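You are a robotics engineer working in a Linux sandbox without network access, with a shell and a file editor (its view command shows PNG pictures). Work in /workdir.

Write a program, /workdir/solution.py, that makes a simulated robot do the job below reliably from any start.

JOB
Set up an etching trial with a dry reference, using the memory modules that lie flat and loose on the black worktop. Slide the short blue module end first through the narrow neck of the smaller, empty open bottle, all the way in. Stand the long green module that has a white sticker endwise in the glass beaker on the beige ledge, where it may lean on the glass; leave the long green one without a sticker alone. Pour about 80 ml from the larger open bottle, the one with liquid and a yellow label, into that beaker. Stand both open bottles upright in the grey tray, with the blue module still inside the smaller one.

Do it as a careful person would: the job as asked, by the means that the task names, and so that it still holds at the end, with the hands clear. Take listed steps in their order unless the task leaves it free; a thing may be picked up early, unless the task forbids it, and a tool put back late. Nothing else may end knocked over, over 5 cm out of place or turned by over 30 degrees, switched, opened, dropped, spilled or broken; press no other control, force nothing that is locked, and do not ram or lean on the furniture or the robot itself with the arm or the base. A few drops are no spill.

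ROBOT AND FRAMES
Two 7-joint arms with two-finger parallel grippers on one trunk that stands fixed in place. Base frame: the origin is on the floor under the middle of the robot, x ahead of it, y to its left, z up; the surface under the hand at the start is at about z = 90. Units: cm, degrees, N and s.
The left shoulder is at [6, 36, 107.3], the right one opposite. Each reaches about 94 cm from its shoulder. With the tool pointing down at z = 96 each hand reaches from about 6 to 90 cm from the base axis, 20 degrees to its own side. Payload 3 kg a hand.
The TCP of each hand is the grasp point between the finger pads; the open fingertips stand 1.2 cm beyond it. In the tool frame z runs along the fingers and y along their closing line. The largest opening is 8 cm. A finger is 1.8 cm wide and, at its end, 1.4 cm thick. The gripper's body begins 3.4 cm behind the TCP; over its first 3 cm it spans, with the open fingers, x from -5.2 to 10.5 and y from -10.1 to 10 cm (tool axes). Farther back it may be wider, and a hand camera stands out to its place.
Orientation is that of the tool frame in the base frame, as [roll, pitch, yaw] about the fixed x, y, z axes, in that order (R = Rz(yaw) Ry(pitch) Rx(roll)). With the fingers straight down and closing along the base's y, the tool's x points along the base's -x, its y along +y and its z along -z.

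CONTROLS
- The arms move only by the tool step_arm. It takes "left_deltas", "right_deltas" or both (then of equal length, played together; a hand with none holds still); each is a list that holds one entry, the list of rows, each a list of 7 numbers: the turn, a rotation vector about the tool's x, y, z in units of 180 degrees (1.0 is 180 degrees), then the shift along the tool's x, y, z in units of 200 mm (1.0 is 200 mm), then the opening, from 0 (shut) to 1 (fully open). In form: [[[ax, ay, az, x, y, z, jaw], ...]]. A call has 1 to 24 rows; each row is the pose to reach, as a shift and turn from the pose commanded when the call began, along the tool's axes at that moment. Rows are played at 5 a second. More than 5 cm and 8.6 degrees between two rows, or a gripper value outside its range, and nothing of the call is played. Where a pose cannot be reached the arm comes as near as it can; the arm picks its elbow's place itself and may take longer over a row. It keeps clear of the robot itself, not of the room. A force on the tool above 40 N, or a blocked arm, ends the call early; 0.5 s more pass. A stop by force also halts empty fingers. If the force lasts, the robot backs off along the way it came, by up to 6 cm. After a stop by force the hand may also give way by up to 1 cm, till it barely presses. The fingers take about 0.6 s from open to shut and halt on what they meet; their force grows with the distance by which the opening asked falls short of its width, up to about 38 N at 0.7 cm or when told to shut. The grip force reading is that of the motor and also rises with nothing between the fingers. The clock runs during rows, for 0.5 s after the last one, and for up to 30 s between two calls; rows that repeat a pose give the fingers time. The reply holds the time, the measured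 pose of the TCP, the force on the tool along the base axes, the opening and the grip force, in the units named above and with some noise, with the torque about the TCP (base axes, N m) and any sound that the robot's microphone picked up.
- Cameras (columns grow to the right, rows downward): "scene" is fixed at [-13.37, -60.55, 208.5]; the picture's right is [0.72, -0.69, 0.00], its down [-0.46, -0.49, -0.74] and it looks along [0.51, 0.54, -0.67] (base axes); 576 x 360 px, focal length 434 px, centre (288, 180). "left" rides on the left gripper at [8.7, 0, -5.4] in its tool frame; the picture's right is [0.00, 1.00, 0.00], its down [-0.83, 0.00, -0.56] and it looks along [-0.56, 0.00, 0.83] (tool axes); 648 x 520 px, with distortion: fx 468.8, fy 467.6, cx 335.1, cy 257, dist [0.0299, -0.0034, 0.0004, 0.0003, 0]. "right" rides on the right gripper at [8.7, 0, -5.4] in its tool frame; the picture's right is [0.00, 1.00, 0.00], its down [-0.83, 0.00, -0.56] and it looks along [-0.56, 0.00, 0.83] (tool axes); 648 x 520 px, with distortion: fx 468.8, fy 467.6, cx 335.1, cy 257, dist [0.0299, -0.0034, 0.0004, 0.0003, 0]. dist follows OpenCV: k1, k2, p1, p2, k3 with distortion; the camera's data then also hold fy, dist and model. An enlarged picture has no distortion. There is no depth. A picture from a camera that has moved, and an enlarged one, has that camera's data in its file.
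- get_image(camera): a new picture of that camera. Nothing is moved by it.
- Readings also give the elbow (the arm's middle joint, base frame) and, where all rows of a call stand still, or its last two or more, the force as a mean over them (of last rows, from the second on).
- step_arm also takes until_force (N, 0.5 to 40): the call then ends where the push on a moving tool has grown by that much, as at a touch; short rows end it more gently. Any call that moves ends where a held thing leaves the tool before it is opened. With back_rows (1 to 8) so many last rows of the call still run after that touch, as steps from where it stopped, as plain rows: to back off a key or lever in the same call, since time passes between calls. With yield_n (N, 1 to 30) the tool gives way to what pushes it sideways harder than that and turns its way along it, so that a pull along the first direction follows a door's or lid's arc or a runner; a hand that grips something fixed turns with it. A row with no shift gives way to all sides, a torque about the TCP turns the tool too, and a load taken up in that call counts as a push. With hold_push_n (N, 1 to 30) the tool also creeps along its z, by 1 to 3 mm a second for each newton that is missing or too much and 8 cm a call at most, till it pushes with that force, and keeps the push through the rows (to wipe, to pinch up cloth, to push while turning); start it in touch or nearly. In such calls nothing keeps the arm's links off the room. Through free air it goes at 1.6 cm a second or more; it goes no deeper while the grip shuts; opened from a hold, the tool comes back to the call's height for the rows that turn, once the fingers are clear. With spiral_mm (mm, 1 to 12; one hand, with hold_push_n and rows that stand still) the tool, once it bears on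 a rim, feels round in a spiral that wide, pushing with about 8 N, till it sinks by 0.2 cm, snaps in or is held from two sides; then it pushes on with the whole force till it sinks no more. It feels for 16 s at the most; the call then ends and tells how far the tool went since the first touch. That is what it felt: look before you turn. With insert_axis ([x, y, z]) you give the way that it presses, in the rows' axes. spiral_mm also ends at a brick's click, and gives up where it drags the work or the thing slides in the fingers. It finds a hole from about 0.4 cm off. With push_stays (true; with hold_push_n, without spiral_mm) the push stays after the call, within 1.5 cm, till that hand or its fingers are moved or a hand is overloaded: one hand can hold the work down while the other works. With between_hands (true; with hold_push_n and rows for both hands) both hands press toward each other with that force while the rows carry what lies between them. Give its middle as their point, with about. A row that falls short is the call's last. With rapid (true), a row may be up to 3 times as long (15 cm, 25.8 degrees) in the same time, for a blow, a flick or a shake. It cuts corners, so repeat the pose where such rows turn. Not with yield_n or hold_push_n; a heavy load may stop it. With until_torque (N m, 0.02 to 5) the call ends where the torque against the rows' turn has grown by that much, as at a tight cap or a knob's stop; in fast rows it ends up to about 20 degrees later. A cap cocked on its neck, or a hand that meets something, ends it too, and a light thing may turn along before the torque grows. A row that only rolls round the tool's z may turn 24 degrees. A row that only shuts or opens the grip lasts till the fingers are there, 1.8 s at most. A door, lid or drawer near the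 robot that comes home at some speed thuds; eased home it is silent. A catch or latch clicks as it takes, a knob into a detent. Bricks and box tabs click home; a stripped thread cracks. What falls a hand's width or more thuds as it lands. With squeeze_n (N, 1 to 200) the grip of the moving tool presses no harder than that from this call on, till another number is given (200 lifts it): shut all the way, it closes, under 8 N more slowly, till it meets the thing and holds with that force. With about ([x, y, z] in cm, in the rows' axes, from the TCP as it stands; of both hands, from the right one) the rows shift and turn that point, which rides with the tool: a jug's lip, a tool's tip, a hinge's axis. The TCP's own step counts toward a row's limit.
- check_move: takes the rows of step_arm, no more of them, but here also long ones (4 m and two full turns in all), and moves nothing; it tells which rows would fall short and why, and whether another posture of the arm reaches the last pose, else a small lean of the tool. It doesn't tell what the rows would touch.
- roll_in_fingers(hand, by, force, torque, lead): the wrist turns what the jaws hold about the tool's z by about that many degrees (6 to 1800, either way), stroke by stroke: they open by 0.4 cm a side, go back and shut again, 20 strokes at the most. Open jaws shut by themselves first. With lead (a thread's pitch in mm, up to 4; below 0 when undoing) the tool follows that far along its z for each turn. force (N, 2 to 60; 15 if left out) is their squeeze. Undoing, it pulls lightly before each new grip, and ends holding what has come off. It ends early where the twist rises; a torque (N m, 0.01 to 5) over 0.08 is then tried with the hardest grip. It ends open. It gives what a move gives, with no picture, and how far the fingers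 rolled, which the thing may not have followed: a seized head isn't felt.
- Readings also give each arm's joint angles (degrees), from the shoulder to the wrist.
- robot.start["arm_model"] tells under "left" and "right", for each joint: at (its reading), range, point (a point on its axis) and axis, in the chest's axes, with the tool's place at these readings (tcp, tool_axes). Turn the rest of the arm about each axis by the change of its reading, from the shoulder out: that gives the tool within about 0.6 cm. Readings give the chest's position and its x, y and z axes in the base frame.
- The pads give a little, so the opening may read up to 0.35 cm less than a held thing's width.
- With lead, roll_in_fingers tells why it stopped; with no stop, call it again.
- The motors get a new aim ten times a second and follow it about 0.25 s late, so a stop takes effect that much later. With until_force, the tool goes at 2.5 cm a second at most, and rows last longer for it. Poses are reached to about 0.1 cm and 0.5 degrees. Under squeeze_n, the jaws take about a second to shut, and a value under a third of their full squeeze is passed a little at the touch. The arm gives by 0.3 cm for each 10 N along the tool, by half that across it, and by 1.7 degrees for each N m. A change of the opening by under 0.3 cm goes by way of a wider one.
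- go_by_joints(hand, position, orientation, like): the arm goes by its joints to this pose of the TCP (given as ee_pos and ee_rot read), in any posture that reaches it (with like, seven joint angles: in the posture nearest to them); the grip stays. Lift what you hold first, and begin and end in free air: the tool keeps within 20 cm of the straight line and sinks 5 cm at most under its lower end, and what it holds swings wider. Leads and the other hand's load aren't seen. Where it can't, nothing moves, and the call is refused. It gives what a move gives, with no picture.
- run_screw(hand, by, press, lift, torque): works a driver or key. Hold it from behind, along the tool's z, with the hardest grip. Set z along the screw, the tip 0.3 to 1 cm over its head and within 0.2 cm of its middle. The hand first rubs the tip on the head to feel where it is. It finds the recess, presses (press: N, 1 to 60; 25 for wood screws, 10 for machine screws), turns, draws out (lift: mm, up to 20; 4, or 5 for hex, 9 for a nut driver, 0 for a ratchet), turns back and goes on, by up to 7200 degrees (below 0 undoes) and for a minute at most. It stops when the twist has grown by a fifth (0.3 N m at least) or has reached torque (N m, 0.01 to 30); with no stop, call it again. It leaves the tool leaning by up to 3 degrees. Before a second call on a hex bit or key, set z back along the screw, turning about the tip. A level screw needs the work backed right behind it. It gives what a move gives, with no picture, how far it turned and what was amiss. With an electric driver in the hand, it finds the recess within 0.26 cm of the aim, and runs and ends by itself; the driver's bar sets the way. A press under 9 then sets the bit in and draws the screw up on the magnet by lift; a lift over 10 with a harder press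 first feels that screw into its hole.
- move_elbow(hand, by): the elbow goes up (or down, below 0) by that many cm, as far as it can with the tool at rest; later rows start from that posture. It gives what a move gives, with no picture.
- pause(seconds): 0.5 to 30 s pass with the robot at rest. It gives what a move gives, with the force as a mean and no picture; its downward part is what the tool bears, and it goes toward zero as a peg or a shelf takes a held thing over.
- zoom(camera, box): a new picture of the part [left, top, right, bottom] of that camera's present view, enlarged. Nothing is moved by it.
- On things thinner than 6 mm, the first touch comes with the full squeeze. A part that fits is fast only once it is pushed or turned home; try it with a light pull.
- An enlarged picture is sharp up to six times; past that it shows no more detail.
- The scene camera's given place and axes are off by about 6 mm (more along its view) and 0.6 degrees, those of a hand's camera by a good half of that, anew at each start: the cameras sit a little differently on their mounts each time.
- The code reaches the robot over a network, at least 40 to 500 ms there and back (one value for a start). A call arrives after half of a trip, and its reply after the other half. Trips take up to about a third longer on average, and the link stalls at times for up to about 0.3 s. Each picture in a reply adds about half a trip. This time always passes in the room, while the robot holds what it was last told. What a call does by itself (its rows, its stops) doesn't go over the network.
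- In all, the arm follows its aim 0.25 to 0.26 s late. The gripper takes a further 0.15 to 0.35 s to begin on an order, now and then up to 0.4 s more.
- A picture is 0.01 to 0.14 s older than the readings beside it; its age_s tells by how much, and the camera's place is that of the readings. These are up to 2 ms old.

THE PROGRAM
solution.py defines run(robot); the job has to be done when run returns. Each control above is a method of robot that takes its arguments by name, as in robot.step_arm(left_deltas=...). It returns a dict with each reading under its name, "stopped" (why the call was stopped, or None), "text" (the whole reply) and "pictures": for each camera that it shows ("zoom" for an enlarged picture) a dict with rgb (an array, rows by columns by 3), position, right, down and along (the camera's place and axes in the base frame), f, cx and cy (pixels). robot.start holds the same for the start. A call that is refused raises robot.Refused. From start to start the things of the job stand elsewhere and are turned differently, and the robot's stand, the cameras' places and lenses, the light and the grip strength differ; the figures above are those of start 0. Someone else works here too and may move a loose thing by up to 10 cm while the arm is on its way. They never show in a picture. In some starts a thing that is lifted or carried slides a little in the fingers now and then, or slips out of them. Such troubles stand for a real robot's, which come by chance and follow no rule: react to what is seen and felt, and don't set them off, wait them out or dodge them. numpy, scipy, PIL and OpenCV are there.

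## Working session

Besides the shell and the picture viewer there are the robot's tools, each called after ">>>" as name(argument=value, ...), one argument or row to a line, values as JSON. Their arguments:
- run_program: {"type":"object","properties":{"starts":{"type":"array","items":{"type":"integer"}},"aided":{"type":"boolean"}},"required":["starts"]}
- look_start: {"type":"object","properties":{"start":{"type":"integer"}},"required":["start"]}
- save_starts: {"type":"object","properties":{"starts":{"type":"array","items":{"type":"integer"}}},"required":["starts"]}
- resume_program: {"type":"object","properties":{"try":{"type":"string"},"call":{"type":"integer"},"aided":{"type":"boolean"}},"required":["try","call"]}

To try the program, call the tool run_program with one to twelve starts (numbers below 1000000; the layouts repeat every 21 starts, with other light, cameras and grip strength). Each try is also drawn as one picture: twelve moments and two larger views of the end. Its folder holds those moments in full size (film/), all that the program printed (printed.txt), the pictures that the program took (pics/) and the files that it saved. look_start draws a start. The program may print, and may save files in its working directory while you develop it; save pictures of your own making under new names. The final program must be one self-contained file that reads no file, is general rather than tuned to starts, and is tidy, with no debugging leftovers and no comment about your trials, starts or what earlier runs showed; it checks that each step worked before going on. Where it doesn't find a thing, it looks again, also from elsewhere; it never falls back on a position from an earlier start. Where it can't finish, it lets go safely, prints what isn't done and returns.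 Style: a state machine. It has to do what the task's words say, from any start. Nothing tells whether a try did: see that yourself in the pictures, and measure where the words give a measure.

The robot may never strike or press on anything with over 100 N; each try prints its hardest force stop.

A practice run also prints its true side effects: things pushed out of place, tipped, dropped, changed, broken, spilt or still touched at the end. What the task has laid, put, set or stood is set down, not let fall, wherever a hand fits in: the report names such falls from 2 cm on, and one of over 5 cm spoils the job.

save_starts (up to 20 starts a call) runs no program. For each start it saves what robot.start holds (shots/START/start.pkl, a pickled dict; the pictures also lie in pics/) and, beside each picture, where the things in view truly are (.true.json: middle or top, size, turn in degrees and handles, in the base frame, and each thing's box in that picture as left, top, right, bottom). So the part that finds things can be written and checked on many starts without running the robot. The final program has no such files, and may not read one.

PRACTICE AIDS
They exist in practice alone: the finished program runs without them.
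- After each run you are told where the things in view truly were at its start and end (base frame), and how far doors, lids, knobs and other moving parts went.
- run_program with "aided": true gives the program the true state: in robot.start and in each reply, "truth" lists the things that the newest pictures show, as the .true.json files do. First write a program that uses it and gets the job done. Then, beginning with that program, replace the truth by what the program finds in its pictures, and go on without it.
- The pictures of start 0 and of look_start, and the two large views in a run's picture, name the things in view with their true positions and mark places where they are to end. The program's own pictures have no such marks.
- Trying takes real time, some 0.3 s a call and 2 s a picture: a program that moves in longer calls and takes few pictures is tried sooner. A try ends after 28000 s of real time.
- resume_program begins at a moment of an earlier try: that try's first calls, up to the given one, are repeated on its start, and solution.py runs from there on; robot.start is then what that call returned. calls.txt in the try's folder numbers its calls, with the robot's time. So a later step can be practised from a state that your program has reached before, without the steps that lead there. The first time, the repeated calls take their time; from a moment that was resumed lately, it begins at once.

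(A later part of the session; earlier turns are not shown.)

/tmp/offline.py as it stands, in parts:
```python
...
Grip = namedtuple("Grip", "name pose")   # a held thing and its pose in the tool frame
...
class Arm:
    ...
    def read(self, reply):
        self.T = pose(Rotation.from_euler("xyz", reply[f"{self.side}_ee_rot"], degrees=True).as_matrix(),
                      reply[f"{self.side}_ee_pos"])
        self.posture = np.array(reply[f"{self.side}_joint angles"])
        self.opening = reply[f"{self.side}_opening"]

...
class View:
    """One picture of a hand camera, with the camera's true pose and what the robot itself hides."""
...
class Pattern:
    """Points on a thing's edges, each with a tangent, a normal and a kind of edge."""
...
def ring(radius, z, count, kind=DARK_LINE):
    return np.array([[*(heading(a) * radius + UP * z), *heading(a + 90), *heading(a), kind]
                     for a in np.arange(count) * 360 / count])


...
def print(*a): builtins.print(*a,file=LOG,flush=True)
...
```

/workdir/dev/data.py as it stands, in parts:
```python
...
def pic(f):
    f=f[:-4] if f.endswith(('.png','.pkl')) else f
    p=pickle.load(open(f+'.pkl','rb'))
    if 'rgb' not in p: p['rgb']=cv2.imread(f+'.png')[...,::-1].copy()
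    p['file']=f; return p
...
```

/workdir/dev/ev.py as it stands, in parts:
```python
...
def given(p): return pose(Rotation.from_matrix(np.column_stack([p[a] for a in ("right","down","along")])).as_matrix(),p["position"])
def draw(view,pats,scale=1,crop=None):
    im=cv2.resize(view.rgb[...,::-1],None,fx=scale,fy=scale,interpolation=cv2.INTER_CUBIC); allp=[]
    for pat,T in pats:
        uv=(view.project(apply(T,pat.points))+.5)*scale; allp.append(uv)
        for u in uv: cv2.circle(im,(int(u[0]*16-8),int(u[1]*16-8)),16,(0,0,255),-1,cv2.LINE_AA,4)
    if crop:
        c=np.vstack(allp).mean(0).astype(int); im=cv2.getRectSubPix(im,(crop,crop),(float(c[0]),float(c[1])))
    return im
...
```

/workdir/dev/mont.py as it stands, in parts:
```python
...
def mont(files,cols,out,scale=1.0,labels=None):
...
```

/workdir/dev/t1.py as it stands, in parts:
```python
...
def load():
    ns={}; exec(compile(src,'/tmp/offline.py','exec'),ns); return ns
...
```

View /workdir/viz/m348.png

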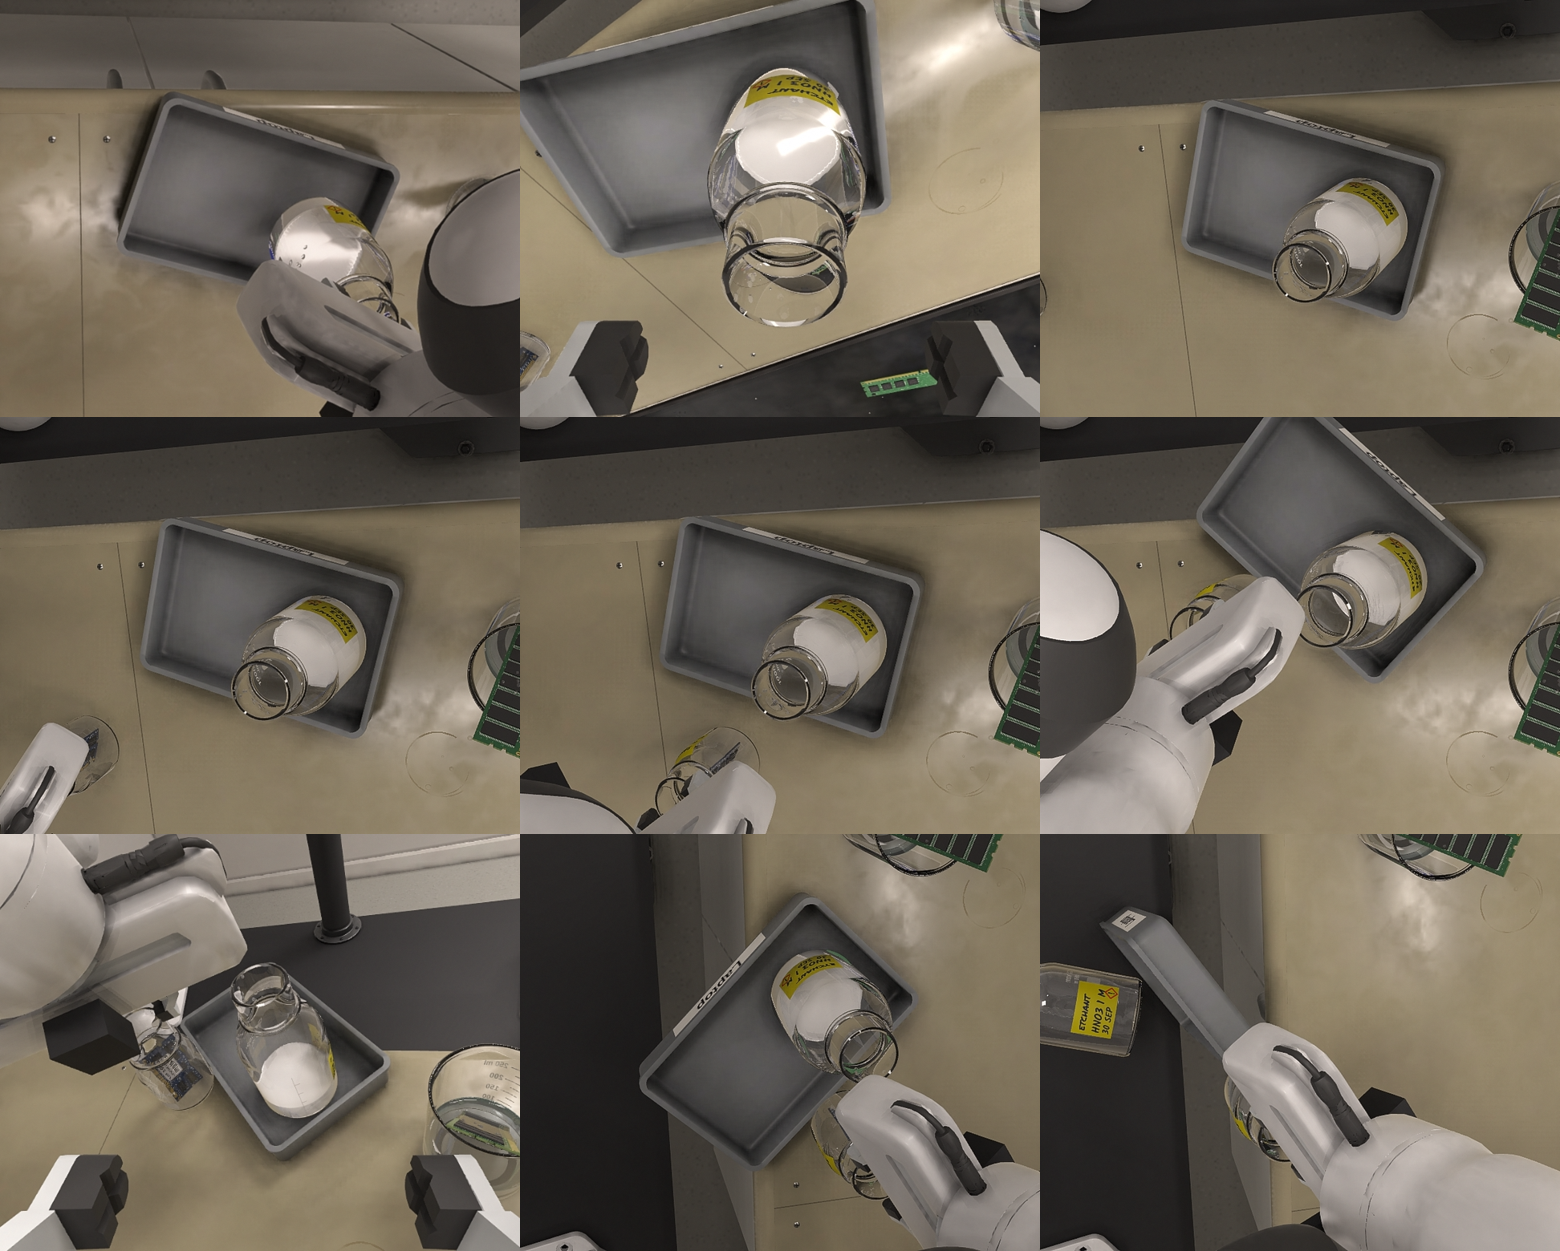

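```bash
cd /workdir; sed -n 1,270p src/d_eye.py
```

```text
# ---------------------------------------------------------------- pictures

class View:
    """One picture of a hand camera, with the camera's true pose and what the robot itself hides."""

    def __init__(self, picture, camera, hiding=(), arm=None):
        self.rgb, self.arm = picture["rgb"], arm
        self.camera, self.position = camera, camera[:3, 3]
        self.focal = np.array([picture["f"], picture.get("fy", picture["f"])])
        self.centre = np.array([picture["cx"], picture["cy"]]) - 0.5
        self.distortion = picture.get("dist", np.zeros(5))
        self.blurred = {}
        self.free_depth = np.full(self.rgb.shape[:2], FAR, np.float32)
        for *centre, radius in sorted(hiding, key=lambda ball: -self.depth(ball[:3])):
            depth = self.depth(centre)
            if depth > max(radius, 0.7 * np.linalg.norm(centre - self.position)):
                cv2.circle(self.free_depth, self.project(centre).astype(int).tolist(),
                           int(radius * self.focal[0] / depth), float(depth), -1)

    def depth(self, points):
        return (points - self.position) @ self.camera[:3, 2]

    def project(self, points):
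        local = (points - self.position) @ self.camera[:3, :3]
        x, y = np.moveaxis(np.clip(local[..., :2] / np.maximum(local[..., 2:], 0.1), -1, 1), -1, 0)
        k1, k2, p1, p2, k3 = self.distortion
        r = x * x + y * y
        gain = 1 + r * (k1 + r * (k2 + r * k3))
        bent = x * gain + 2 * p1 * x * y + p2 * (r + 2 * x * x), y * gain + p1 * (r + 2 * y * y) + 2 * p2 * x * y
        return np.stack(bent, -1) * self.focal + self.centre

    def pixel_size(self, point):
        return np.linalg.norm(point - self.position) / self.focal[0]

    def levels(self, points, blur=0.6):
        """Log colour at a two-dimensional array of points; NaN where they are not seen."""
        blur = max(0.6, round(blur * 2) / 2)
        if blur not in self.blurred:
            self.blurred[blur] = np.log(cv2.GaussianBlur(self.rgb.astype(np.float32), (0, 0), blur) + 14)
        pixels = self.project(points).astype(np.float32)
        levels = cv2.remap(self.blurred[blur], pixels, None, cv2.INTER_LINEAR, borderMode=cv2.BORDER_REPLICATE)
        levels[cv2.remap(self.free_depth, pixels, None, cv2.INTER_NEAREST) < np.abs(self.depth(points))] = np.nan
        return levels


def hiding_balls(arm):
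    """The other arm with its load, and an arm's own upper part and fingers: what stands in its camera's way."""
    links = arm.other.chain.balls(arm.other.posture, arm.other.balls()), arm.upper_arm(arm.posture)
    fingers = [(x, side * (arm.opening / 2 + 0.7 + max(0, -z)), z)
               for x in (-0.4, 0.3) for side in (1, -1) for z in (0.6, 0, -0.8, -1.6)]
    return np.vstack([*(np.c_[centres[0], radii * 0.9] for centres, radii in links),
                      np.c_[apply(arm.T, fingers), np.full(len(fingers), 0.75)]])


def take_view(arm, point=None, radius=None):
    """A new picture of an arm's camera: all it sees or, enlarged, what lies within a radius of a point."""
    if point is None:
        picture = arm.robot.get_image(camera=arm.side)["pictures"][arm.side]
    else:
        whole = View(arm.lens, arm.T @ CAMERA_MOUNT @ arm.mount_error)
        size = np.array(whole.rgb.shape[1::-1])
        half = size * np.clip(radius / whole.pixel_size(point) / size[1], 1 / 12, 1 / 2)
        middle = np.clip(whole.project(point), half, size - half)
        box = np.r_[middle - half, middle + half].round().astype(int).tolist()
        picture = arm.robot.zoom(camera=arm.side, box=box)["pictures"]["zoom"]
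    turn = Rotation.from_matrix(np.column_stack([picture[axis] for axis in ("right", "down", "along")]))
    return View(picture, pose(turn.as_matrix(), picture["position"]) @ arm.mount_error, hiding_balls(arm), arm)


# ---------------------------------------------------------------- what things look like

RISE, STEP, DARK_LINE = range(3)   # brighter along the normal; a change either way; darker than both sides


class Pattern:
    """Points on a thing's edges, each with a tangent, a normal and a kind of edge."""

    def __init__(self, parts, width, contrast):
        rows = np.vstack(parts)
        self.points, self.tangents, self.normals = rows[:, 0:3], rows[:, 3:6], rows[:, 6:9]
        self.kinds = rows[:, 9].astype(int)
        self.width = width          # how far to either side of an edge its two colours are compared
        self.contrast = contrast    # the log contrast that counts as a clear edge


def line(start, end, normal, kind, spacing):
    count = max(1, round(np.linalg.norm(np.subtract(end, start)) / spacing))
    points = np.linspace(start, end, 2 * count + 1)[1::2]
    return np.c_[points, np.tile([*unit(np.subtract(end, start)), *normal, kind], (count, 1))]


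def rectangle(xs, ys, z, kind, spacing, outwards=1, corner=0.0):
    sides = [line((x, ys[0] + corner, z), (x, ys[1] - corner, z), (sign * outwards, 0, 0), kind, spacing)
             for x, sign in zip(xs, (-1, 1))]
    sides += [line((xs[0] + corner, y, z), (xs[1] - corner, y, z), (0, sign * outwards, 0), kind, spacing)
              for y, sign in zip(ys, (-1, 1))]
    return np.vstack(sides)


def ring(radius, z, count, kind=DARK_LINE):
    return np.array([[*(heading(a) * radius + UP * z), *heading(a + 90), *heading(a), kind]
                     for a in np.arange(count) * 360 / count])


def wall_rings(heights, radii):
    """The outside of a glass as a stack of rings."""
    return np.array([ring(np.interp(z, heights, radii), z, 60) for z in np.linspace(heights[0], heights[-1], 36)])


def inside(points, xs, ys):
    """How far points of a plane lie inside a rectangle."""
    return -box_distance(points[..., :2], np.array([xs[0], ys[0]]), np.array([xs[1], ys[1]]))


# Each module's dark chips and white stickers, as ranges of x and y. Its back has the chips alone.
Face = namedtuple("Face", "chips stickers")
FACES = {
    "blue": Face([((x - 0.53, x + 0.53), ys) for x in (-2.46, -0.9, 0.81, 2.45) for ys in ((-1.13, -0.41), (0.05, 0.78))],
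                 [((-1.17, 1.46), (-0.61, 1.02))]),
    "green": Face([((x - 0.51, x + 0.51), (-1.3, 0.88)) for x in (-5.5, -4.1, -2.7, -1.3, -0.05, 1.2, 2.6, 4.02, 5.44)],
                  [((2.84, 5.58), (-1.02, 0.6)), ((-5.91, -5.31), (-1.1, 0.7))]),
    "plain": Face([((side * x - 0.5, side * x + 0.5), (-0.62, 0.52)) for x in (1.44, 2.81, 4.17, 5.55) for side in (1, -1)],
                  []),
}


def face_of(name, side):
    """A module's front (1) or back (-1)."""
    return FACES[name] if side > 0 else FACES[name]._replace(stickers=[])


def module_pattern(name, side):
    """The board's outline, its chips where no sticker covers them, and the stickers."""
    (length, width, thickness), (chips, stickers) = MODULES[name], face_of(name, side)
    edges = np.vstack([rectangle(*chip, side * thickness / 2, RISE, 0.8) for chip in chips])
    for sticker in stickers:
        edges = edges[inside(edges, *sticker) < -0.12]
    labels = [rectangle(*sticker, thickness / 2, RISE, 0.35, -1, 0.1) for sticker in stickers]
    outline = rectangle((-length / 2, length / 2), (-width / 2, width / 2), side * 0.04, STEP, 0.6)
    return Pattern([outline, edges, *labels], 0.07, 0.35)


def module_shades(name, side, points):
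    """The log brightness of a module's side at points of its plane, above that of its chips."""
    shades = np.where(points[..., 1] > MODULES[name][1] / 2 - 0.35, 0.9, 0.55)
    for areas, shade in zip(face_of(name, side), (0, 1.1)):
        for area in areas:
            shades[inside(points, *area) > 0] = shade
    return shades


def tray_pattern():
    """Both borders of the rim, at the two ends: the middle of a long side tells nothing of where along it lies."""
    x, y = TRAY[:2] / 2
    rows = np.vstack([rectangle((inset - x, x - inset), (inset - y, y - inset), TRAY[2], kind, 1.0, corner=1)
                      for inset, kind in ((0, STEP), (0.48, RISE))])
    return Pattern([rows[np.abs(rows[:, 0]) > 4.5]], 0.14, 0.2)


def finger_pattern():
    """The borders between the open white fingers and their black pads, in the camera's frame."""
    parts = []
    for side in (1, -1):
        tip, heel, back, end = np.array([(0.9, 4.925, 0.98), (0.9, 4.952, -0.62),
                                         (0.7, 4.795, -0.62), (-0.5, 4.795, -0.62)]) * (1, side, 1)
        parts += [line(tip, heel, (0, side, 0), RISE, 0.1), line(back, end, (0, side, 0), RISE, 0.15),
                  line(tip - (0, side * 0.6, 0), tip + (0, side * 0.4, 0), (0, 0, 1), STEP, 0.2)]
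    rows = np.vstack(parts)
    to_camera = inverse(CAMERA_MOUNT)
    rows[:, :3] = apply(to_camera, rows[:, :3])
    rows[:, 3:9] = (rows[:, 3:9].reshape(-1, 3) @ to_camera[:3, :3].T).reshape(-1, 6)
    return Pattern([rows], 0.04, 0.4)


PATTERNS = {
    "tray": tray_pattern(),
    "etchant": Pattern([ring(1.9, 13.7, 48)], 0.22, 0.25),
    "beaker": Pattern([ring(3.38, 9.5, 64)], 0.25, 0.25),
    "sample": Pattern([ring(1.9, 9.35, 48)], 0.22, 0.25),
    **{name: module_pattern(name, 1) for name in MODULES},
}
NECK = Pattern([ring(radius, 9.35, 72, STEP) for radius in (1.77, 2.02)], 0.05, 0.25)   # the small bottle's, from close by
# The large bottle's rim as the hand that holds it sees it, from where the fingers are: both edges, and the dark band between.
RIM_HEIGHT = GLASS["etchant"].height - BODY_GRASP
HELD_RIM = Pattern([ring(radius, RIM_HEIGHT, 48, STEP) for radius in (1.78, 2.04)], 0.04, 0.25)
HELD_BAND = Pattern([ring(1.92, RIM_HEIGHT, 72)[13:-12]], 0.18, 0.7)
BACKS = {name: module_pattern(name, -1) for name in MODULES}
WALLS = {
    "beaker": wall_rings((0.3, 9.5), (3.45, 3.45)),
    "etchant": wall_rings((0.6, 8.0, 8.8, 9.7, 10.6, 10.95, 11.2, 11.35, 13.7),
                          (3.55, 3.55, 3.4, 2.9, 2.1, 2.3, 2.3, 2.02, 2.02)),
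    "sample": wall_rings((0.5, 4.9, 5.4, 5.9, 6.3, 6.6, 6.85, 7.0, 9.35),
                         (2.8, 2.8, 2.68, 2.35, 2.05, 2.3, 2.3, 2.02, 2.02)),
}


def pattern_seen(name, T, view):
    """The pattern of that side of a thing which is turned to the camera."""
    return BACKS[name] if name in MODULES and apply(inverse(T), view.position)[2] < 0 else PATTERNS[name]


# ---------------------------------------------------------------- matching

Match = namedtuple("Match", "score pose")
FAINT = 0.25   # a change of log brightness, over a cm, that is too weak to tell of an edge


def mean_in_view(values):
    """The mean over the points that are seen; it is lowered if less than half of them are."""
    return np.nansum(values) / max(np.isfinite(values).sum(), len(values) / 2)


def edge_contrast(behind, middle, ahead, kind):
    """How strongly the three colours across an edge show that kind of edge."""
    if kind == DARK_LINE:
        contrast = np.minimum(ahead, behind) - middle
    else:
        contrast = ahead - behind if kind == RISE else np.abs(ahead - behind)
    return np.maximum(np.maximum(contrast[..., 0], contrast[..., 1]), contrast[..., 2])


def ways_across(pattern, eye):
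    """The direction across each edge point, as seen from a place in the pattern's frame."""
    across = np.cross(pattern.points - eye, pattern.tangents)
    return across / np.copysign(np.linalg.norm(across, axis=1), (across * pattern.normals).sum(1))[:, None]


def snap_edges(pattern, T, view, reach):
    """For each edge point the direction across it, the way to the best edge, and its clearness."""
    across = ways_across(pattern, apply(inverse(T), view.position))
    points, ways = apply(T, pattern.points)[:, None], (across @ T[:3, :3].T)[:, None]
    pixel = view.pixel_size(points.mean((0, 1)))
    width = max(pattern.width, pixel * (2.2 if DARK_LINE in pattern.kinds else 1.2))
    offsets = np.linspace(-reach, reach, 21)
    behind, middle, ahead = (view.levels(points + (offsets + side)[:, None] * ways, 0.3 * width / pixel)
                             for side in (-width, 0, width))
    contrast = np.choose(pattern.kinds[:, None], [edge_contrast(behind, middle, ahead, kind) for kind in range(3)])
    best = (np.nan_to_num(contrast) * np.exp(-0.5 * (offsets / reach) ** 2)).argmax(1)
    clearness = np.clip(contrast[np.arange(len(best)), best] / pattern.contrast, 0, 1)
    return across, offsets[best], clearness * (np.abs(offsets[best]) < reach)


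def fit(pattern, start, view, spread, reaches):
    """Move a pattern onto the edges in a picture, in passes that each look so far for them.

    spread: how far the pose may be off along and about each of its own axes.
    """
    scale = np.array(spread) * np.repeat([1, np.pi / 180], 3)
    pixel = view.pixel_size(apply(start, pattern.points).mean(0))
    change, T = np.zeros(6), start
    for reach in reaches:
        across, offsets, clearness = snap_edges(pattern, T, view, reach)
        noise, step = max(pixel, reach / 4), np.zeros(6)
        rows, misses = np.c_[across, np.cross(pattern.points, across)] * scale / noise, offsets / noise
        for _ in range(4):
            trusted = rows.T * np.nan_to_num(clearness) / (1 + (misses - rows @ step) ** 2)
            step = np.linalg.solve(trusted @ rows + np.eye(6), trusted @ misses - change)
        change = change + step
        T = start @ pose(Rotation.from_rotvec((change * scale)[3:]).as_matrix(), (change * scale)[:3])
    return Match(mean_in_view(snap_edges(pattern, T, view, max(0.08, pixel))[2]), T)


def runs_along(view, points, tangents):
    """How well the edges in a picture run along a line, given by points and tangents: 1 if all do, 0 by chance."""
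    rays = points - view.position
    across = np.cross(rays, tangents)
    ways = [way / np.linalg.norm(way, axis=1, keepdims=True) for way in (across, np.cross(across, rays))]
    pixel = view.pixel_size(points.mean(0))
```

```bash
cd /workdir; sed -n 271,532p src/d_eye.py; cat dev/ev.py; cat dev/spy.py
```

```text
    cell = max(0.05, 0.7 * pixel)
    patches = points[:, None] + np.einsum("pw,wnk->npk", list(product(range(-2, 3), repeat=2)), ways) * cell
    levels = view.levels(patches, 0.5 * cell / pixel).mean(2).reshape(-1, 5, 5)
    crosswise, lengthwise = ((np.diff(levels, axis=axis) ** 2).mean((1, 2)) / cell ** 2 for axis in (1, 2))
    return mean_in_view((crosswise - lengthwise) / (crosswise + lengthwise + FAINT ** 2))


def outline_score(name, view, T):
    """How well the outline of a standing glass shows."""
    eye, wall = view.position - T[:3, 3], WALLS[name]
    radii, heights = wall[:, 0, 0], wall[:, 0, 2]
    rays = wall[..., None, :3] - eye
    crossings = eye[:2] + rays[..., :2] * ((heights - eye[2]) / (rays[..., 2] + 1e-6))[..., None]
    outline = wall[(np.linalg.norm(crossings, axis=-1) > radii - 0.015).all(-1)]
    return runs_along(view, outline[:, :3] + T[:3, 3], outline[:, 3:6])


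def best_of(matches):
    return max(matches, key=lambda match: match.score, default=Match(0, None))


def plane_grid(low, high, cell, z):
    xs, ys = np.meshgrid(np.arange(low[0], high[0], cell), np.arange(low[1], high[1], cell), indexing="ij")
    return np.dstack([xs, ys, np.full(xs.shape, z)])


def peaks(scores, yaws, places, least):
    """Matches at the highest points of a stack of score maps, one map for each yaw."""
    best = scores.max(0)
    tops = np.argwhere((best == ndimage.maximum_filter(best, 5)) & (best > least))
    matches = [Match(best[i, j], pose(spin(UP, yaws[scores[:, i, j].argmax()]), places[i, j])) for i, j in tops]
    return sorted(matches, key=lambda match: -match.score)


def sweep_edges(pattern, view, low, high, cell, yaws=(0,)):
    """Try a standing thing's rim at every place between two corners, and at every yaw.

    What counts is whether edges run along the rim, however faint. The way they run is held
    as a complex number of twice the angle, so that it is the same for either order of colours.
    """
    margin = int(np.linalg.norm(pattern.points[:, :2], axis=1).max() / cell) + 2
    places = plane_grid(low - margin * cell, high + margin * cell, cell / 2, TABLE)
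    rim = view.levels(places + UP * pattern.points[0, 2], cell / 4 / view.pixel_size(places.mean((0, 1))))
    dx, dy = np.nan_to_num(np.gradient(rim.mean(2), cell / 2))
    real, imaginary, power = (cv2.GaussianBlur(part, (0, 0), 1.1)[::2, ::2]
                              for part in (dx * dx - dy * dy, 2 * dx * dy, dx * dx + dy * dy + FAINT ** 2))
    scores = []
    for yaw in yaws:
        kernel = np.zeros((2 * margin + 1,) * 2, np.complex64)
        i, j, _ = np.round(pattern.points @ spin(UP, yaw).T / cell).astype(int).T + margin
        np.add.at(kernel, (i, j), np.exp(2j * np.radians(bearing(pattern.normals.T) + yaw)) / len(i))
        scores.append(cv2.matchTemplate(real / power, kernel.real.copy(), cv2.TM_CCORR)
                      + cv2.matchTemplate(imaginary / power, kernel.imag.copy(), cv2.TM_CCORR))
    return peaks(np.array(scores), yaws, places[::2, ::2][margin:-margin, margin:-margin], 0.25)


def sweep_face(name, side, view, low, high):
    """Correlate a flat module's side with the picture at every place between two corners, and at every yaw."""
    cell, margin, yaws = 0.18, 39, range(0, 360, 5)
    upper = np.eye(4) if side > 0 else TURNED_OVER
    length, width, thickness = MODULES[name]
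    places = plane_grid(low - margin * cell, high + margin * cell, cell, TABLE + thickness / 2 + 0.1)
    levels = view.levels(places + UP * thickness / 2, 0.5 * cell / view.pixel_size(places.mean((0, 1)))).max(2)
    levels = np.nan_to_num(levels - 4.5)
    offsets = plane_grid((-margin * cell,) * 2, ((margin + 0.5) * cell,) * 2, cell, 0)
    scores = []
    for yaw in yaws:
        local = offsets @ spin(UP, yaw) @ upper[:3, :3]
        mask = inside(local, (-length / 2, length / 2), (-width / 2, width / 2)) > 0.05
        template = np.zeros(mask.shape)
        shades = module_shades(name, side, local[mask])
        template[mask] = (shades - shades.mean()) / shades.std()
        mean, square, likeness = (cv2.matchTemplate(image, (kernel / mask.sum()).astype(np.float32), cv2.TM_CCORR)
                                  for image, kernel in ((levels, mask), (levels ** 2, mask), (levels, template)))
        scores.append(likeness / np.sqrt(square - mean ** 2 + 0.01))
    return [Match(score, T @ upper) for score, T in peaks(np.array(scores), yaws, places[margin:-margin, margin:-margin], 0.3)]


def sweep(name, side, view, low, high):
    if name in MODULES:
        return sweep_face(name, side, view, low, high)
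    return sweep_edges(PATTERNS[name], view, low, high, 0.16, range(0, 180, 4) if name == "tray" else [0])


# ---------------------------------------------------------------- finding things

# The score that a match needs where the thing was last seen, and anywhere else.
SURE_AGAIN = {"tray": 0.5, "beaker": 0.42, "etchant": 0.45, "sample": 0.42, "blue": 0.75, "green": 0.8, "plain": 0.75}
SURE_ANEW = {"tray": 0.72, "beaker": 0.56, "etchant": 0.62, "sample": 0.55, "blue": 0.85, "green": 0.9, "plain": 0.85}
LIQUID_WHITENESS = 0.15
FARTHEST_MOVE = 11.0   # of a thing between two looks


def calibrate(arm):
    """Work out from the open fingers how the camera really sits on the hand."""
    picture = arm.robot.get_image(camera=arm.side)["pictures"][arm.side]
    view, fingers = View(picture, np.eye(4)), finger_pattern()
    shifts = np.array(list(product(np.linspace(-1.2, 1.2, 25), np.linspace(-1.2, 1.2, 25), np.linspace(-2, 2, 21))))
    across = ways_across(fingers, view.position)
    behind, ahead = (view.levels(shifts[:, None] + fingers.points + side * across, 3) for side in (-0.1, 0.1))
    contrasts = np.where(fingers.kinds == RISE, *(edge_contrast(behind, None, ahead, kind) for kind in (RISE, STEP)))
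    best = np.argsort(-np.nansum(np.clip(contrasts, -0.8, 0.8), 1))[:8]
    match = best_of(fit(fingers, pose(position=shift), view, (0.3, 0.3, 0.5, 0.35, 0.35, 0.35), (0.2, 0.1, 0.06))
                    for shift in shifts[best])
    if match.score > 0.8:
        arm.lens, arm.mount_error = picture, inverse(match.pose)


def find_corner(views):
    """Where the bright ledge ends at the black worktop, and that at the white wall; None if not seen."""
    cell, low = 0.25, np.array([35.0, -85.0])
    ground = np.array([view.levels(plane_grid(low, (115, 45), cell, TABLE), 1.5)[..., 0] for view in views])

    def darkening(levels, least_length):
        drop = np.clip((levels[:, :-8] - levels[:, 8:]) / 0.7, -1, 1)
        clear = np.nansum(drop, (0, 2)) / np.maximum(np.isfinite(drop).sum((0, 2)), least_length / cell)
        near = np.arange(len(clear))[max(0, clear.argmax() - 9):clear.argmax() + 10]
        return near[clear[near] >= 0.93 * clear.max()].mean() + 4 if clear.max() > 0.5 else None

    i = darkening(ground, 30)
    j = i and darkening(ground[:, int(i) + 8:int(i) + 72, :240].transpose(0, 2, 1), 8)
    return j and low + np.array([i, j]) * cell


def middle(name, T):
    """The middle of the face or rim by which a thing is found."""
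    return apply(T, PATTERNS[name].points).mean(0)


def close_view(arm, name, T, margin=3.0):
    return take_view(arm, middle(name, T), np.linalg.norm(PATTERNS[name].points[:, :2], axis=1).max() + margin)


def settle(name, view, guess):
    """Fit a thing that stands or lies near a guessed pose."""
    spread = (1, 1, 0.15, 1, 1, 5) if name in MODULES else (1, 1, 0.04, 0, 0, 5 * (name == "tray"))
    return fit(pattern_seen(name, guess, view), guess, view, spread, (0.3, 0.2, 0.15, 0.1))


def rim_score(pattern, view, T):
    return runs_along(view, apply(T, pattern.points), pattern.tangents @ T[:3, :3].T)


def refine(name, view, guess):
    """Fit a thing near a guessed pose, and judge the fit by all that should show of it."""
    score, T = settle(name, view, guess)
    if name in GLASS:
        score = outline_score(name, view, T)
    return Match(score if name in MODULES else (score + rim_score(PATTERNS[name], view, T)) / 2, T)


def is_other_glass(name, view, room, T):
    """Whether what looks like a rim lies in line with other glassware, which is full of such rings."""
    ray = np.linspace(view.position, 2 * middle(name, T) - view.position, 200)
    return name in GLASS and any(thing_distance(other, apply(inverse(place), ray[ray[:, 2] > TABLE])).min() < -0.5
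                                 for other, place in room.things.items() if other in GLASS and other != name)


def match_near(name, view, room, known, reach=FARTHEST_MOVE):
    """The best fit of a thing that stands or lies within the reach of a known pose."""
    found = [shifted(T, UP * (known - T)[2, 3])
             for _, T in sweep(name, known[2, 2], view, known[:2, 3] - reach, known[:2, 3] + reach)]
    near = [T for T in found if gap(known, T)[0] < 2][:3]
    far = [T for T in found[:6] if gap(known, T)[0] >= 2 and not is_other_glass(name, view, room, T)][:3]
    score, T = best_of(refine(name, view, T) for T in [known] + near + far)
    if name == "tray" and T[:3, 0] @ known[:3, 0] < 0:   # its two ends look alike
        T = T @ pose(spin(UP, 180))
    return Match(score, T)


def find_near(name, view, room):
    """The pose of a thing that has been seen before, or None."""
    known = room.things[name]
    score, T = match_near(name, view, room, known)
    print("  near %s %.2f" % (name, score), (T - known)[:3, 3])
    return T if score > (SURE_AGAIN if gap(known, T)[0] < 1 else SURE_ANEW)[name] else None


def find_neck(name, view, room):
    """The pose of the small bottle close under the hand, where only its neck is in view; or None."""
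    place = room.place(name)
    across = np.cross(UP, heading(bearing(place - view.position))) * (GLASS[name].neck + 0.03)
    sides = np.array([side * across + UP * z for side in (1, -1) for z in np.arange(7.6, 9.2, 0.1)])
    score, T = best_of(Match((likeness + runs_along(view, sides + T[:3, 3], UP)) / 2, T)
                       for likeness, T in sweep_edges(NECK, view, place[:2] - 1.5, place[:2] + 1.5, 0.05)[:1])
    print("  near neck %.2f" % score, T is not None and (T - room.things[name])[:3, 3])
    return fit(NECK, T, view, (0.2, 0.2, 0.02, 0, 0, 0), (0.08, 0.06)).pose if score > 0.48 else None


def find(name, views, room):
    """The pose of a thing anywhere in the pictures, or None. Each new find is checked in an enlarged picture."""
    known = room.things.get(name)
    if known is not None:
        score, T = best_of(match_near(name, view, room, known) for view in views)
        print("  still %s %.2f %.2f" % (name, score, T is not None and gap(known, T)[0]))
        if score > SURE_ANEW[name] and gap(known, T)[0] < 0.7 and gap(known, T)[1] < 4:
            return known
    low, high = room.corner + (-LEDGE_DEPTH, 0), room.corner + (22, 100)
    sides = (1, -1) if name in MODULES and known is not None else (1,)   # a module that has fallen may lie face down
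    found = [(refine(name, view, T), view) for view, side in product(views, sides)
             for _, T in sweep(name, side, view, low, high)[:12] if not is_other_glass(name, view, room, T)]
    for (likeness, guess), view in sorted(found, key=lambda entry: -entry[0].score)[:3]:
        if likeness > 0.7 * SURE_ANEW[name]:
            close = close_view(view.arm, name, guess)
            score, T = match_near(name, close, room, guess, 2)
            print("  find %s %.2f %.2f" % (name, likeness, score), guess[:2, 3])
            if score > SURE_ANEW[name] and not is_lookalike(name, view, close, room, T):
                return T
    return None


def is_lookalike(name, view, close, room, T):
    """The two bottles have like necks, and from above the large one's body is like the beaker."""
    if name == "beaker":
        return match_near("etchant", close, room, T, 1).score > 0.7
    return name in BOTTLES and (whiteness(view, T[:3, 3]) > LIQUID_WHITENESS) != (name == "etchant")


def whiteness(view, place):
    """How much whiter than its surroundings the inside of a bottle looks, as it does with the liquid in it."""
    around = np.array([heading(a) for a in range(0, 360, 10)])
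    inner, outer = (np.nanmedian(view.levels(place + radii[:, None, None] * around + UP * z)[..., 2])
                    for radii, z in ((np.array([0.5, 1.2, 2.0]), 6), (np.array([6.0, 7.5, 9.0]), 3)))
    return inner - outer


def follow_module(name, view, expected, pivots, slides):
    """The pose of a module that may have swung about one of some points and slid along its length; None if not seen."""
    spread, reaches = (0.5, 0.2, 0.5, 2, 5, 3), (0.4, 0.25, 0.15, 0.1, 0.07)
    match = fit(pattern_seen(name, expected, view), expected, view, spread, reaches)
    if match.score < 0.9:
        starts = [expected @ pose(position=pivot) @ pose(spin((0, 1, 0), swing), (slide, 0, 0)) @ pose(position=-pivot)
                  for pivot, swing, slide in product(apply(inverse(expected), pivots), range(-30, 31, 6), slides)]
        match = best_of(fit(pattern_seen(name, start, view), start, view, spread, reaches) for start in starts)
    print("  module %.2f" % match.score, (inverse(expected) @ match.pose)[:3, 3], np.degrees(rotation_between(np.eye(4), inverse(expected) @ match.pose)))
    return match.pose if match.score > 0.55 else None


def find_module_in_hand(arm, view):
    """The grip on a module as the hand's camera shows it."""
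    arm.check_grip()
    T = follow_module(arm.grip.name, view, arm.T @ arm.grip.pose, [arm.T[:3, 3]], np.arange(-1.5, 1.6, 0.5))
    if T is None:
        raise Trouble(f"the {arm.grip.name} module is not seen in the fingers")
    return Grip(arm.grip.name, inverse(arm.T) @ T)


def find_bottle_in_hand(arm, view):
    """The grip on the large bottle's body as the hand's camera shows its rim; None if it has swung or slid far."""
    tool = view.camera @ inverse(CAMERA_MOUNT @ arm.mount_error)
    taken = tool @ arm.first_grip.pose
    hold = pose(axes(taken[:3, 2], tool[:3, 2]), apply(taken, UP * BODY_GRASP))
    starts = [hold @ pose(spin((0, 1, 0), swing)) @ pose(position=-UP * slide)
              for swing, slide in product(np.arange(-9, 9.1, 0.75), np.arange(-0.3, 1.3, 0.1))]
    score, T = best_of(Match((rim_score(HELD_RIM, view, T) + mean_in_view(snap_edges(HELD_BAND, T, view, 0.1)[2])) / 2, T)
                       for T in starts)
    rim = apply(fit(HELD_BAND, T, view, (0.15, 0.1, 0.2, 0.3, 1, 0), (0.15, 0.1, 0.08)).pose, UP * RIM_HEIGHT)
    print("  held %.2f" % score, apply(inverse(hold), rim) - UP * RIM_HEIGHT)
    if score < 0.38 or np.linalg.norm(rim - apply(hold, UP * RIM_HEIGHT)) > 1:
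        return None
    axis = unit(rim - hold[:3, 3])
    return Grip("etchant", inverse(tool) @ pose(axes(axis, taken[:3, 0]), rim - axis * GLASS["etchant"].height))
import sys,glob,pickle,json,time; sys.path.insert(0,'/workdir/dev')
src=''.join(open('/workdir/'+f).read() for f in 'src/a_core.py src/b_arm.py src/c_move.py src/d_eye.py'.split())
open('/tmp/eye_all.py','w').write(src); exec(compile(src,'/tmp/eye_all.py','exec'))
from data import pic,num
from mont import mont
np.set_printoptions(precision=2, suppress=True, linewidth=200)
NAMES=dict(blue='laptop memory module',green='memory module',sample='sample bottle',etchant='etchant bottle',beaker='lab beaker',tray="laptop tray",plain="plain")
def given(p): return pose(Rotation.from_matrix(np.column_stack([p[a] for a in ("right","down","along")])).as_matrix(),p["position"])
def draw(view,pats,scale=1,crop=None):
    im=cv2.resize(view.rgb[...,::-1],None,fx=scale,fy=scale,interpolation=cv2.INTER_CUBIC); allp=[]
    for pat,T in pats:
        uv=(view.project(apply(T,pat.points))+.5)*scale; allp.append(uv)
        for u in uv: cv2.circle(im,(int(u[0]*16-8),int(u[1]*16-8)),16,(0,0,255),-1,cv2.LINE_AA,4)
    if crop:
        c=np.vstack(allp).mean(0).astype(int); im=cv2.getRectSubPix(im,(crop,crop),(float(c[0]),float(c[1])))
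    return im
import re,os
_cal={}
def mount_error(p):
    run=re.search(r'runs/([^/]+)',p['file']).group(1); side=side_of(p); key=(run.split('_')[1],side)
    if key not in _cal:
        if 'mount' in p and np.abs(p['mount']-np.eye(4)).max()>0: return p['mount']
        n=key[0][5:]; f=f'/workdir/shots/{n}/start.pkl'
        v=View(pickle.load(open(f,'rb'))['pictures'][side],np.eye(4)); P=finger_pattern()
        m=max((fit(P,pose(position=(0,0,z)),v,[.3,.3,.5,.35,.35,.35],(.7,.4,.2,.1,.06)) for z in (-1,-.5,0,.5,1)),key=lambda m:m.score)
        _cal[key]=inverse(m.pose)
    return _cal[key]
def side_of(p): return p.get('side') or min(p['T'],key=lambda s:np.linalg.norm(p['T'][s][:3,3]-p['position']))
_start=pickle.load(open('/workdir/shots/0/start.pkl','rb'))
class FA:
    def __init__(s,p,side):
        s.T=p['T'][side]; s.opening=p['opening'] if side==side_of(p) else 8; s.chain=Chain(_start,side); s.side=side
        s.posture=p['q'][side] if 'q' in p else np.array([0,0,0,10,0,0,0.]); g=p.get('grips',{}).get(side); s.grip=g and Grip(*g)
    def balls(s): return tool_balls(s.opening,s.grip)
    upper_arm=Arm.upper_arm
def arm_of(p):
    side=side_of(p); a=FA(p,side); a.other=FA(p,'left' if side=='right' else 'right'); return a
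def view(p,own=True): return View(p,given(p)@mount_error(p),hiding_balls(arm_of(p)))
def true_pose(p,name):
    t=p['truth'][NAMES[name]]; c=np.array(t['centre'],float)
    if name in GLASS:
        b=heading(t['yaw'])*0
        if name=='beaker': c=c-heading(t['yaw'])*(-0.13)*0
        return pose(position=[c[0],c[1],t['foot_top_z'][0]])
    if name=='tray': return pose(spin(UP,t['yaw']),[c[0],c[1],TABLE])
    return pose(spin(UP,t['yaw']+180),c)
def true_corner(p): return np.array(p['truth']['column stand']['centre'][:2])-[98.9,21.9]+[63.2,-43.5]


import pickle, time, sys, builtins, traceback, os
OFFLINE='solution.py' not in sys._getframe().f_code.co_filename
LOG=sys.stdout if OFFLINE else open('log.txt','w')
def print(*a): builtins.print(*a,file=LOG,flush=True)
np.set_printoptions(precision=2, suppress=True, linewidth=200)
SPY=None; JOB=None; STATE=['']
class Spy:
    def __init__(s, robot): s.r=robot; s.start=robot.start; s.Refused=robot.Refused; s.n=0; s.truth={}; s.note(robot.start); s.t0=time.time()
    def note(s,r):
        t=r.get('truth') or []
        if isinstance(t,dict): t=t['things']
        for x in t:
            if 'centre' in x and 'size' in x:
                n=x['name']
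                if n=='memory module':
                    if x['size'][1]<3.1:
                        if x['tilt']<45: s.truth['plain']=x
                        continue
                    if x['tilt']==90 and x['yaw']==-116: continue
                s.truth[n]=x
    def __getattr__(s,name):
        def f(**k):
            t=time.time(); s.n+=1
            try: r=getattr(s.r,name)(**k)
            except s.Refused as e:
                s.n-=1; print('  REFUSED',name,k.get('hand'),np.round(k.get('position',0),1),np.round(k.get('like',0)),e); raise
            s.note(r)
            h='left' if ('left_deltas' in k or k.get('hand')=='left') else 'right'
            ex={a:b for a,b in k.items() if a not in('left_deltas','right_deltas','position','orientation','like','hand')}
            if name=='pause': print(' ',s.n,name,ex,'t',r['clock'],'L',r['left_mean force'],r['left_opening'],'R',r['right_mean force'],r['right_opening'],'real %.1f'%(time.time()-t))
            elif 'clock' in r: print(' ',s.n,name[:4],h[0],ex or '','t',r['clock'],'STOP '+r['stopped'] if r['stopped'] else '',r[h+'_ee_pos'],'F',r[h+'_contact_force'],'open',r[h+'_opening'],'q',np.round(r[h+'_joint angles']).astype(int).tolist(),'dev %.0f'%np.abs(np.subtract(k['like'],r[h+'_joint angles'])).max() if 'like' in k else '',[l for l in r['text'].split('\n') if 'sound' in l or 'hear' in l or 'short' in l] or '')
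            else:
                side=k['camera']; arm=getattr(JOB,side); STATE[1:]=[name[0]]; p=dict(r['pictures'][side if name=='get_image' else 'zoom'])
                if not OFFLINE:
                    p.update(T={a.side:a.T for a in JOB.arms},q={a.side:a.posture for a in JOB.arms},side=side,opening=arm.opening,truth=dict(s.truth),state=STATE[0],
                         grips={a.side:a.grip and tuple(a.grip) for a in JOB.arms},things=dict(JOB.room.things),corner=JOB.room.corner,left=len(JOB.todo),mount=arm.mount_error)
                    os.makedirs('v',exist_ok=True); fn='v/%03d_%s_%s%s'%(s.n,STATE[0],side[0],'z'*(name=='zoom')); cv2.imwrite(fn+'.png',p.pop('rgb')[...,::-1]); pickle.dump(p,open(fn+'.pkl','wb'))
                print(' ',s.n,name,side)
            return r
        return f
def snap(arm): return arm.robot.get_image(camera=arm.side)
def _wrap(name):
    f=getattr(Job,name)
    def g(self):
        STATE[0]=name; print('==',name,'real %.0f'%(time.time()-SPY.t0)); return f(self)
    setattr(Job,name,g)
for _s in State:
    if _s is not State.DONE: _wrap(_s.name.lower())
def run(robot):
    global SPY,JOB
    SPY=Spy(robot); JOB=Job(SPY)
    try: JOB.run()
    except Exception: print(traceback.format_exc())
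    print('END real %.0f'%(time.time()-SPY.t0))
```

```bash
cd /workdir; cat dev/data.py; cat > /tmp/a1.py <<'E'
exec(open('/workdir/dev/ev.py').read())
ims=[]
for n in (262,264,270):
    p=pic(glob.glob(f'/workdir/runs/027_start348/v/{n}_*.pkl')[0]) if False else None
    f=glob.glob(f'/workdir/runs/027_start348/v/{n}_*.pkl')[0]
    p=pickle.load(open(f,'rb')); p['rgb']=cv2.imread(f[:-3]+'png')[...,::-1]; p['file']=f
    v=View(p,given(p)@p['mount'])
    g=Grip(*p['grips']['right']); B=p['T']['right']@g.pose
    print(n,B[:3,3], p['truth'].get('sample bottle'))
    print(p['T']['right'][:3,:3])
    pats=[(Pattern([ring(2.8,0.3,40),ring(2.02,9.35,40)],0,0),B)]
    ims.append(draw(v,pats,2,500))
mont(ims,3,'/workdir/viz/m348b.png')
E
python /tmp/a1.py
```

```text
import glob,pickle,cv2,numpy as np
def pic(f):
    f=f[:-4] if f.endswith(('.png','.pkl')) else f
    p=pickle.load(open(f+'.pkl','rb'))
    if 'rgb' not in p: p['rgb']=cv2.imread(f+'.png')[...,::-1].copy()
    p['file']=f; return p
def num(run,n): return pic(glob.glob(f'/workdir/runs/{run}/v/{n:03d}_*.png')[0])
262 [ 40.98 -21.09  93.24] {'name': 'sample bottle', 'centre': [41.0, -21.1, 96.0], 'size': [5.6, 5.6, 9.4], 'yaw': -28.0, 'tilt': 1, 'foot_top_z': [91.3, 100.7]}
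[[-0.63 -0.75 -0.22]
 [-0.7   0.66 -0.26]
 [ 0.34 -0.   -0.94]]
264 [41.4  -9.39 94.02] {'name': 'sample bottle', 'centre': [41.4, -9.5, 96.9], 'size': [5.6, 5.6, 9.4], 'yaw': -41.0, 'tilt': 0, 'foot_top_z': [92.2, 101.6]}
[[-0.76 -0.59 -0.27]
 [-0.56  0.81 -0.2 ]
 [ 0.34  0.   -0.94]]
270 [28.76 -7.91 94.41] {'name': 'sample bottle', 'centre': [28.8, -7.9, 97.2], 'size': [5.6, 5.6, 9.4], 'yaw': -47.0, 'tilt': 1, 'foot_top_z': [92.5, 101.9]}
[[-0.81 -0.5  -0.29]
 [-0.47  0.87 -0.17]
 [ 0.34 -0.   -0.94]]
```

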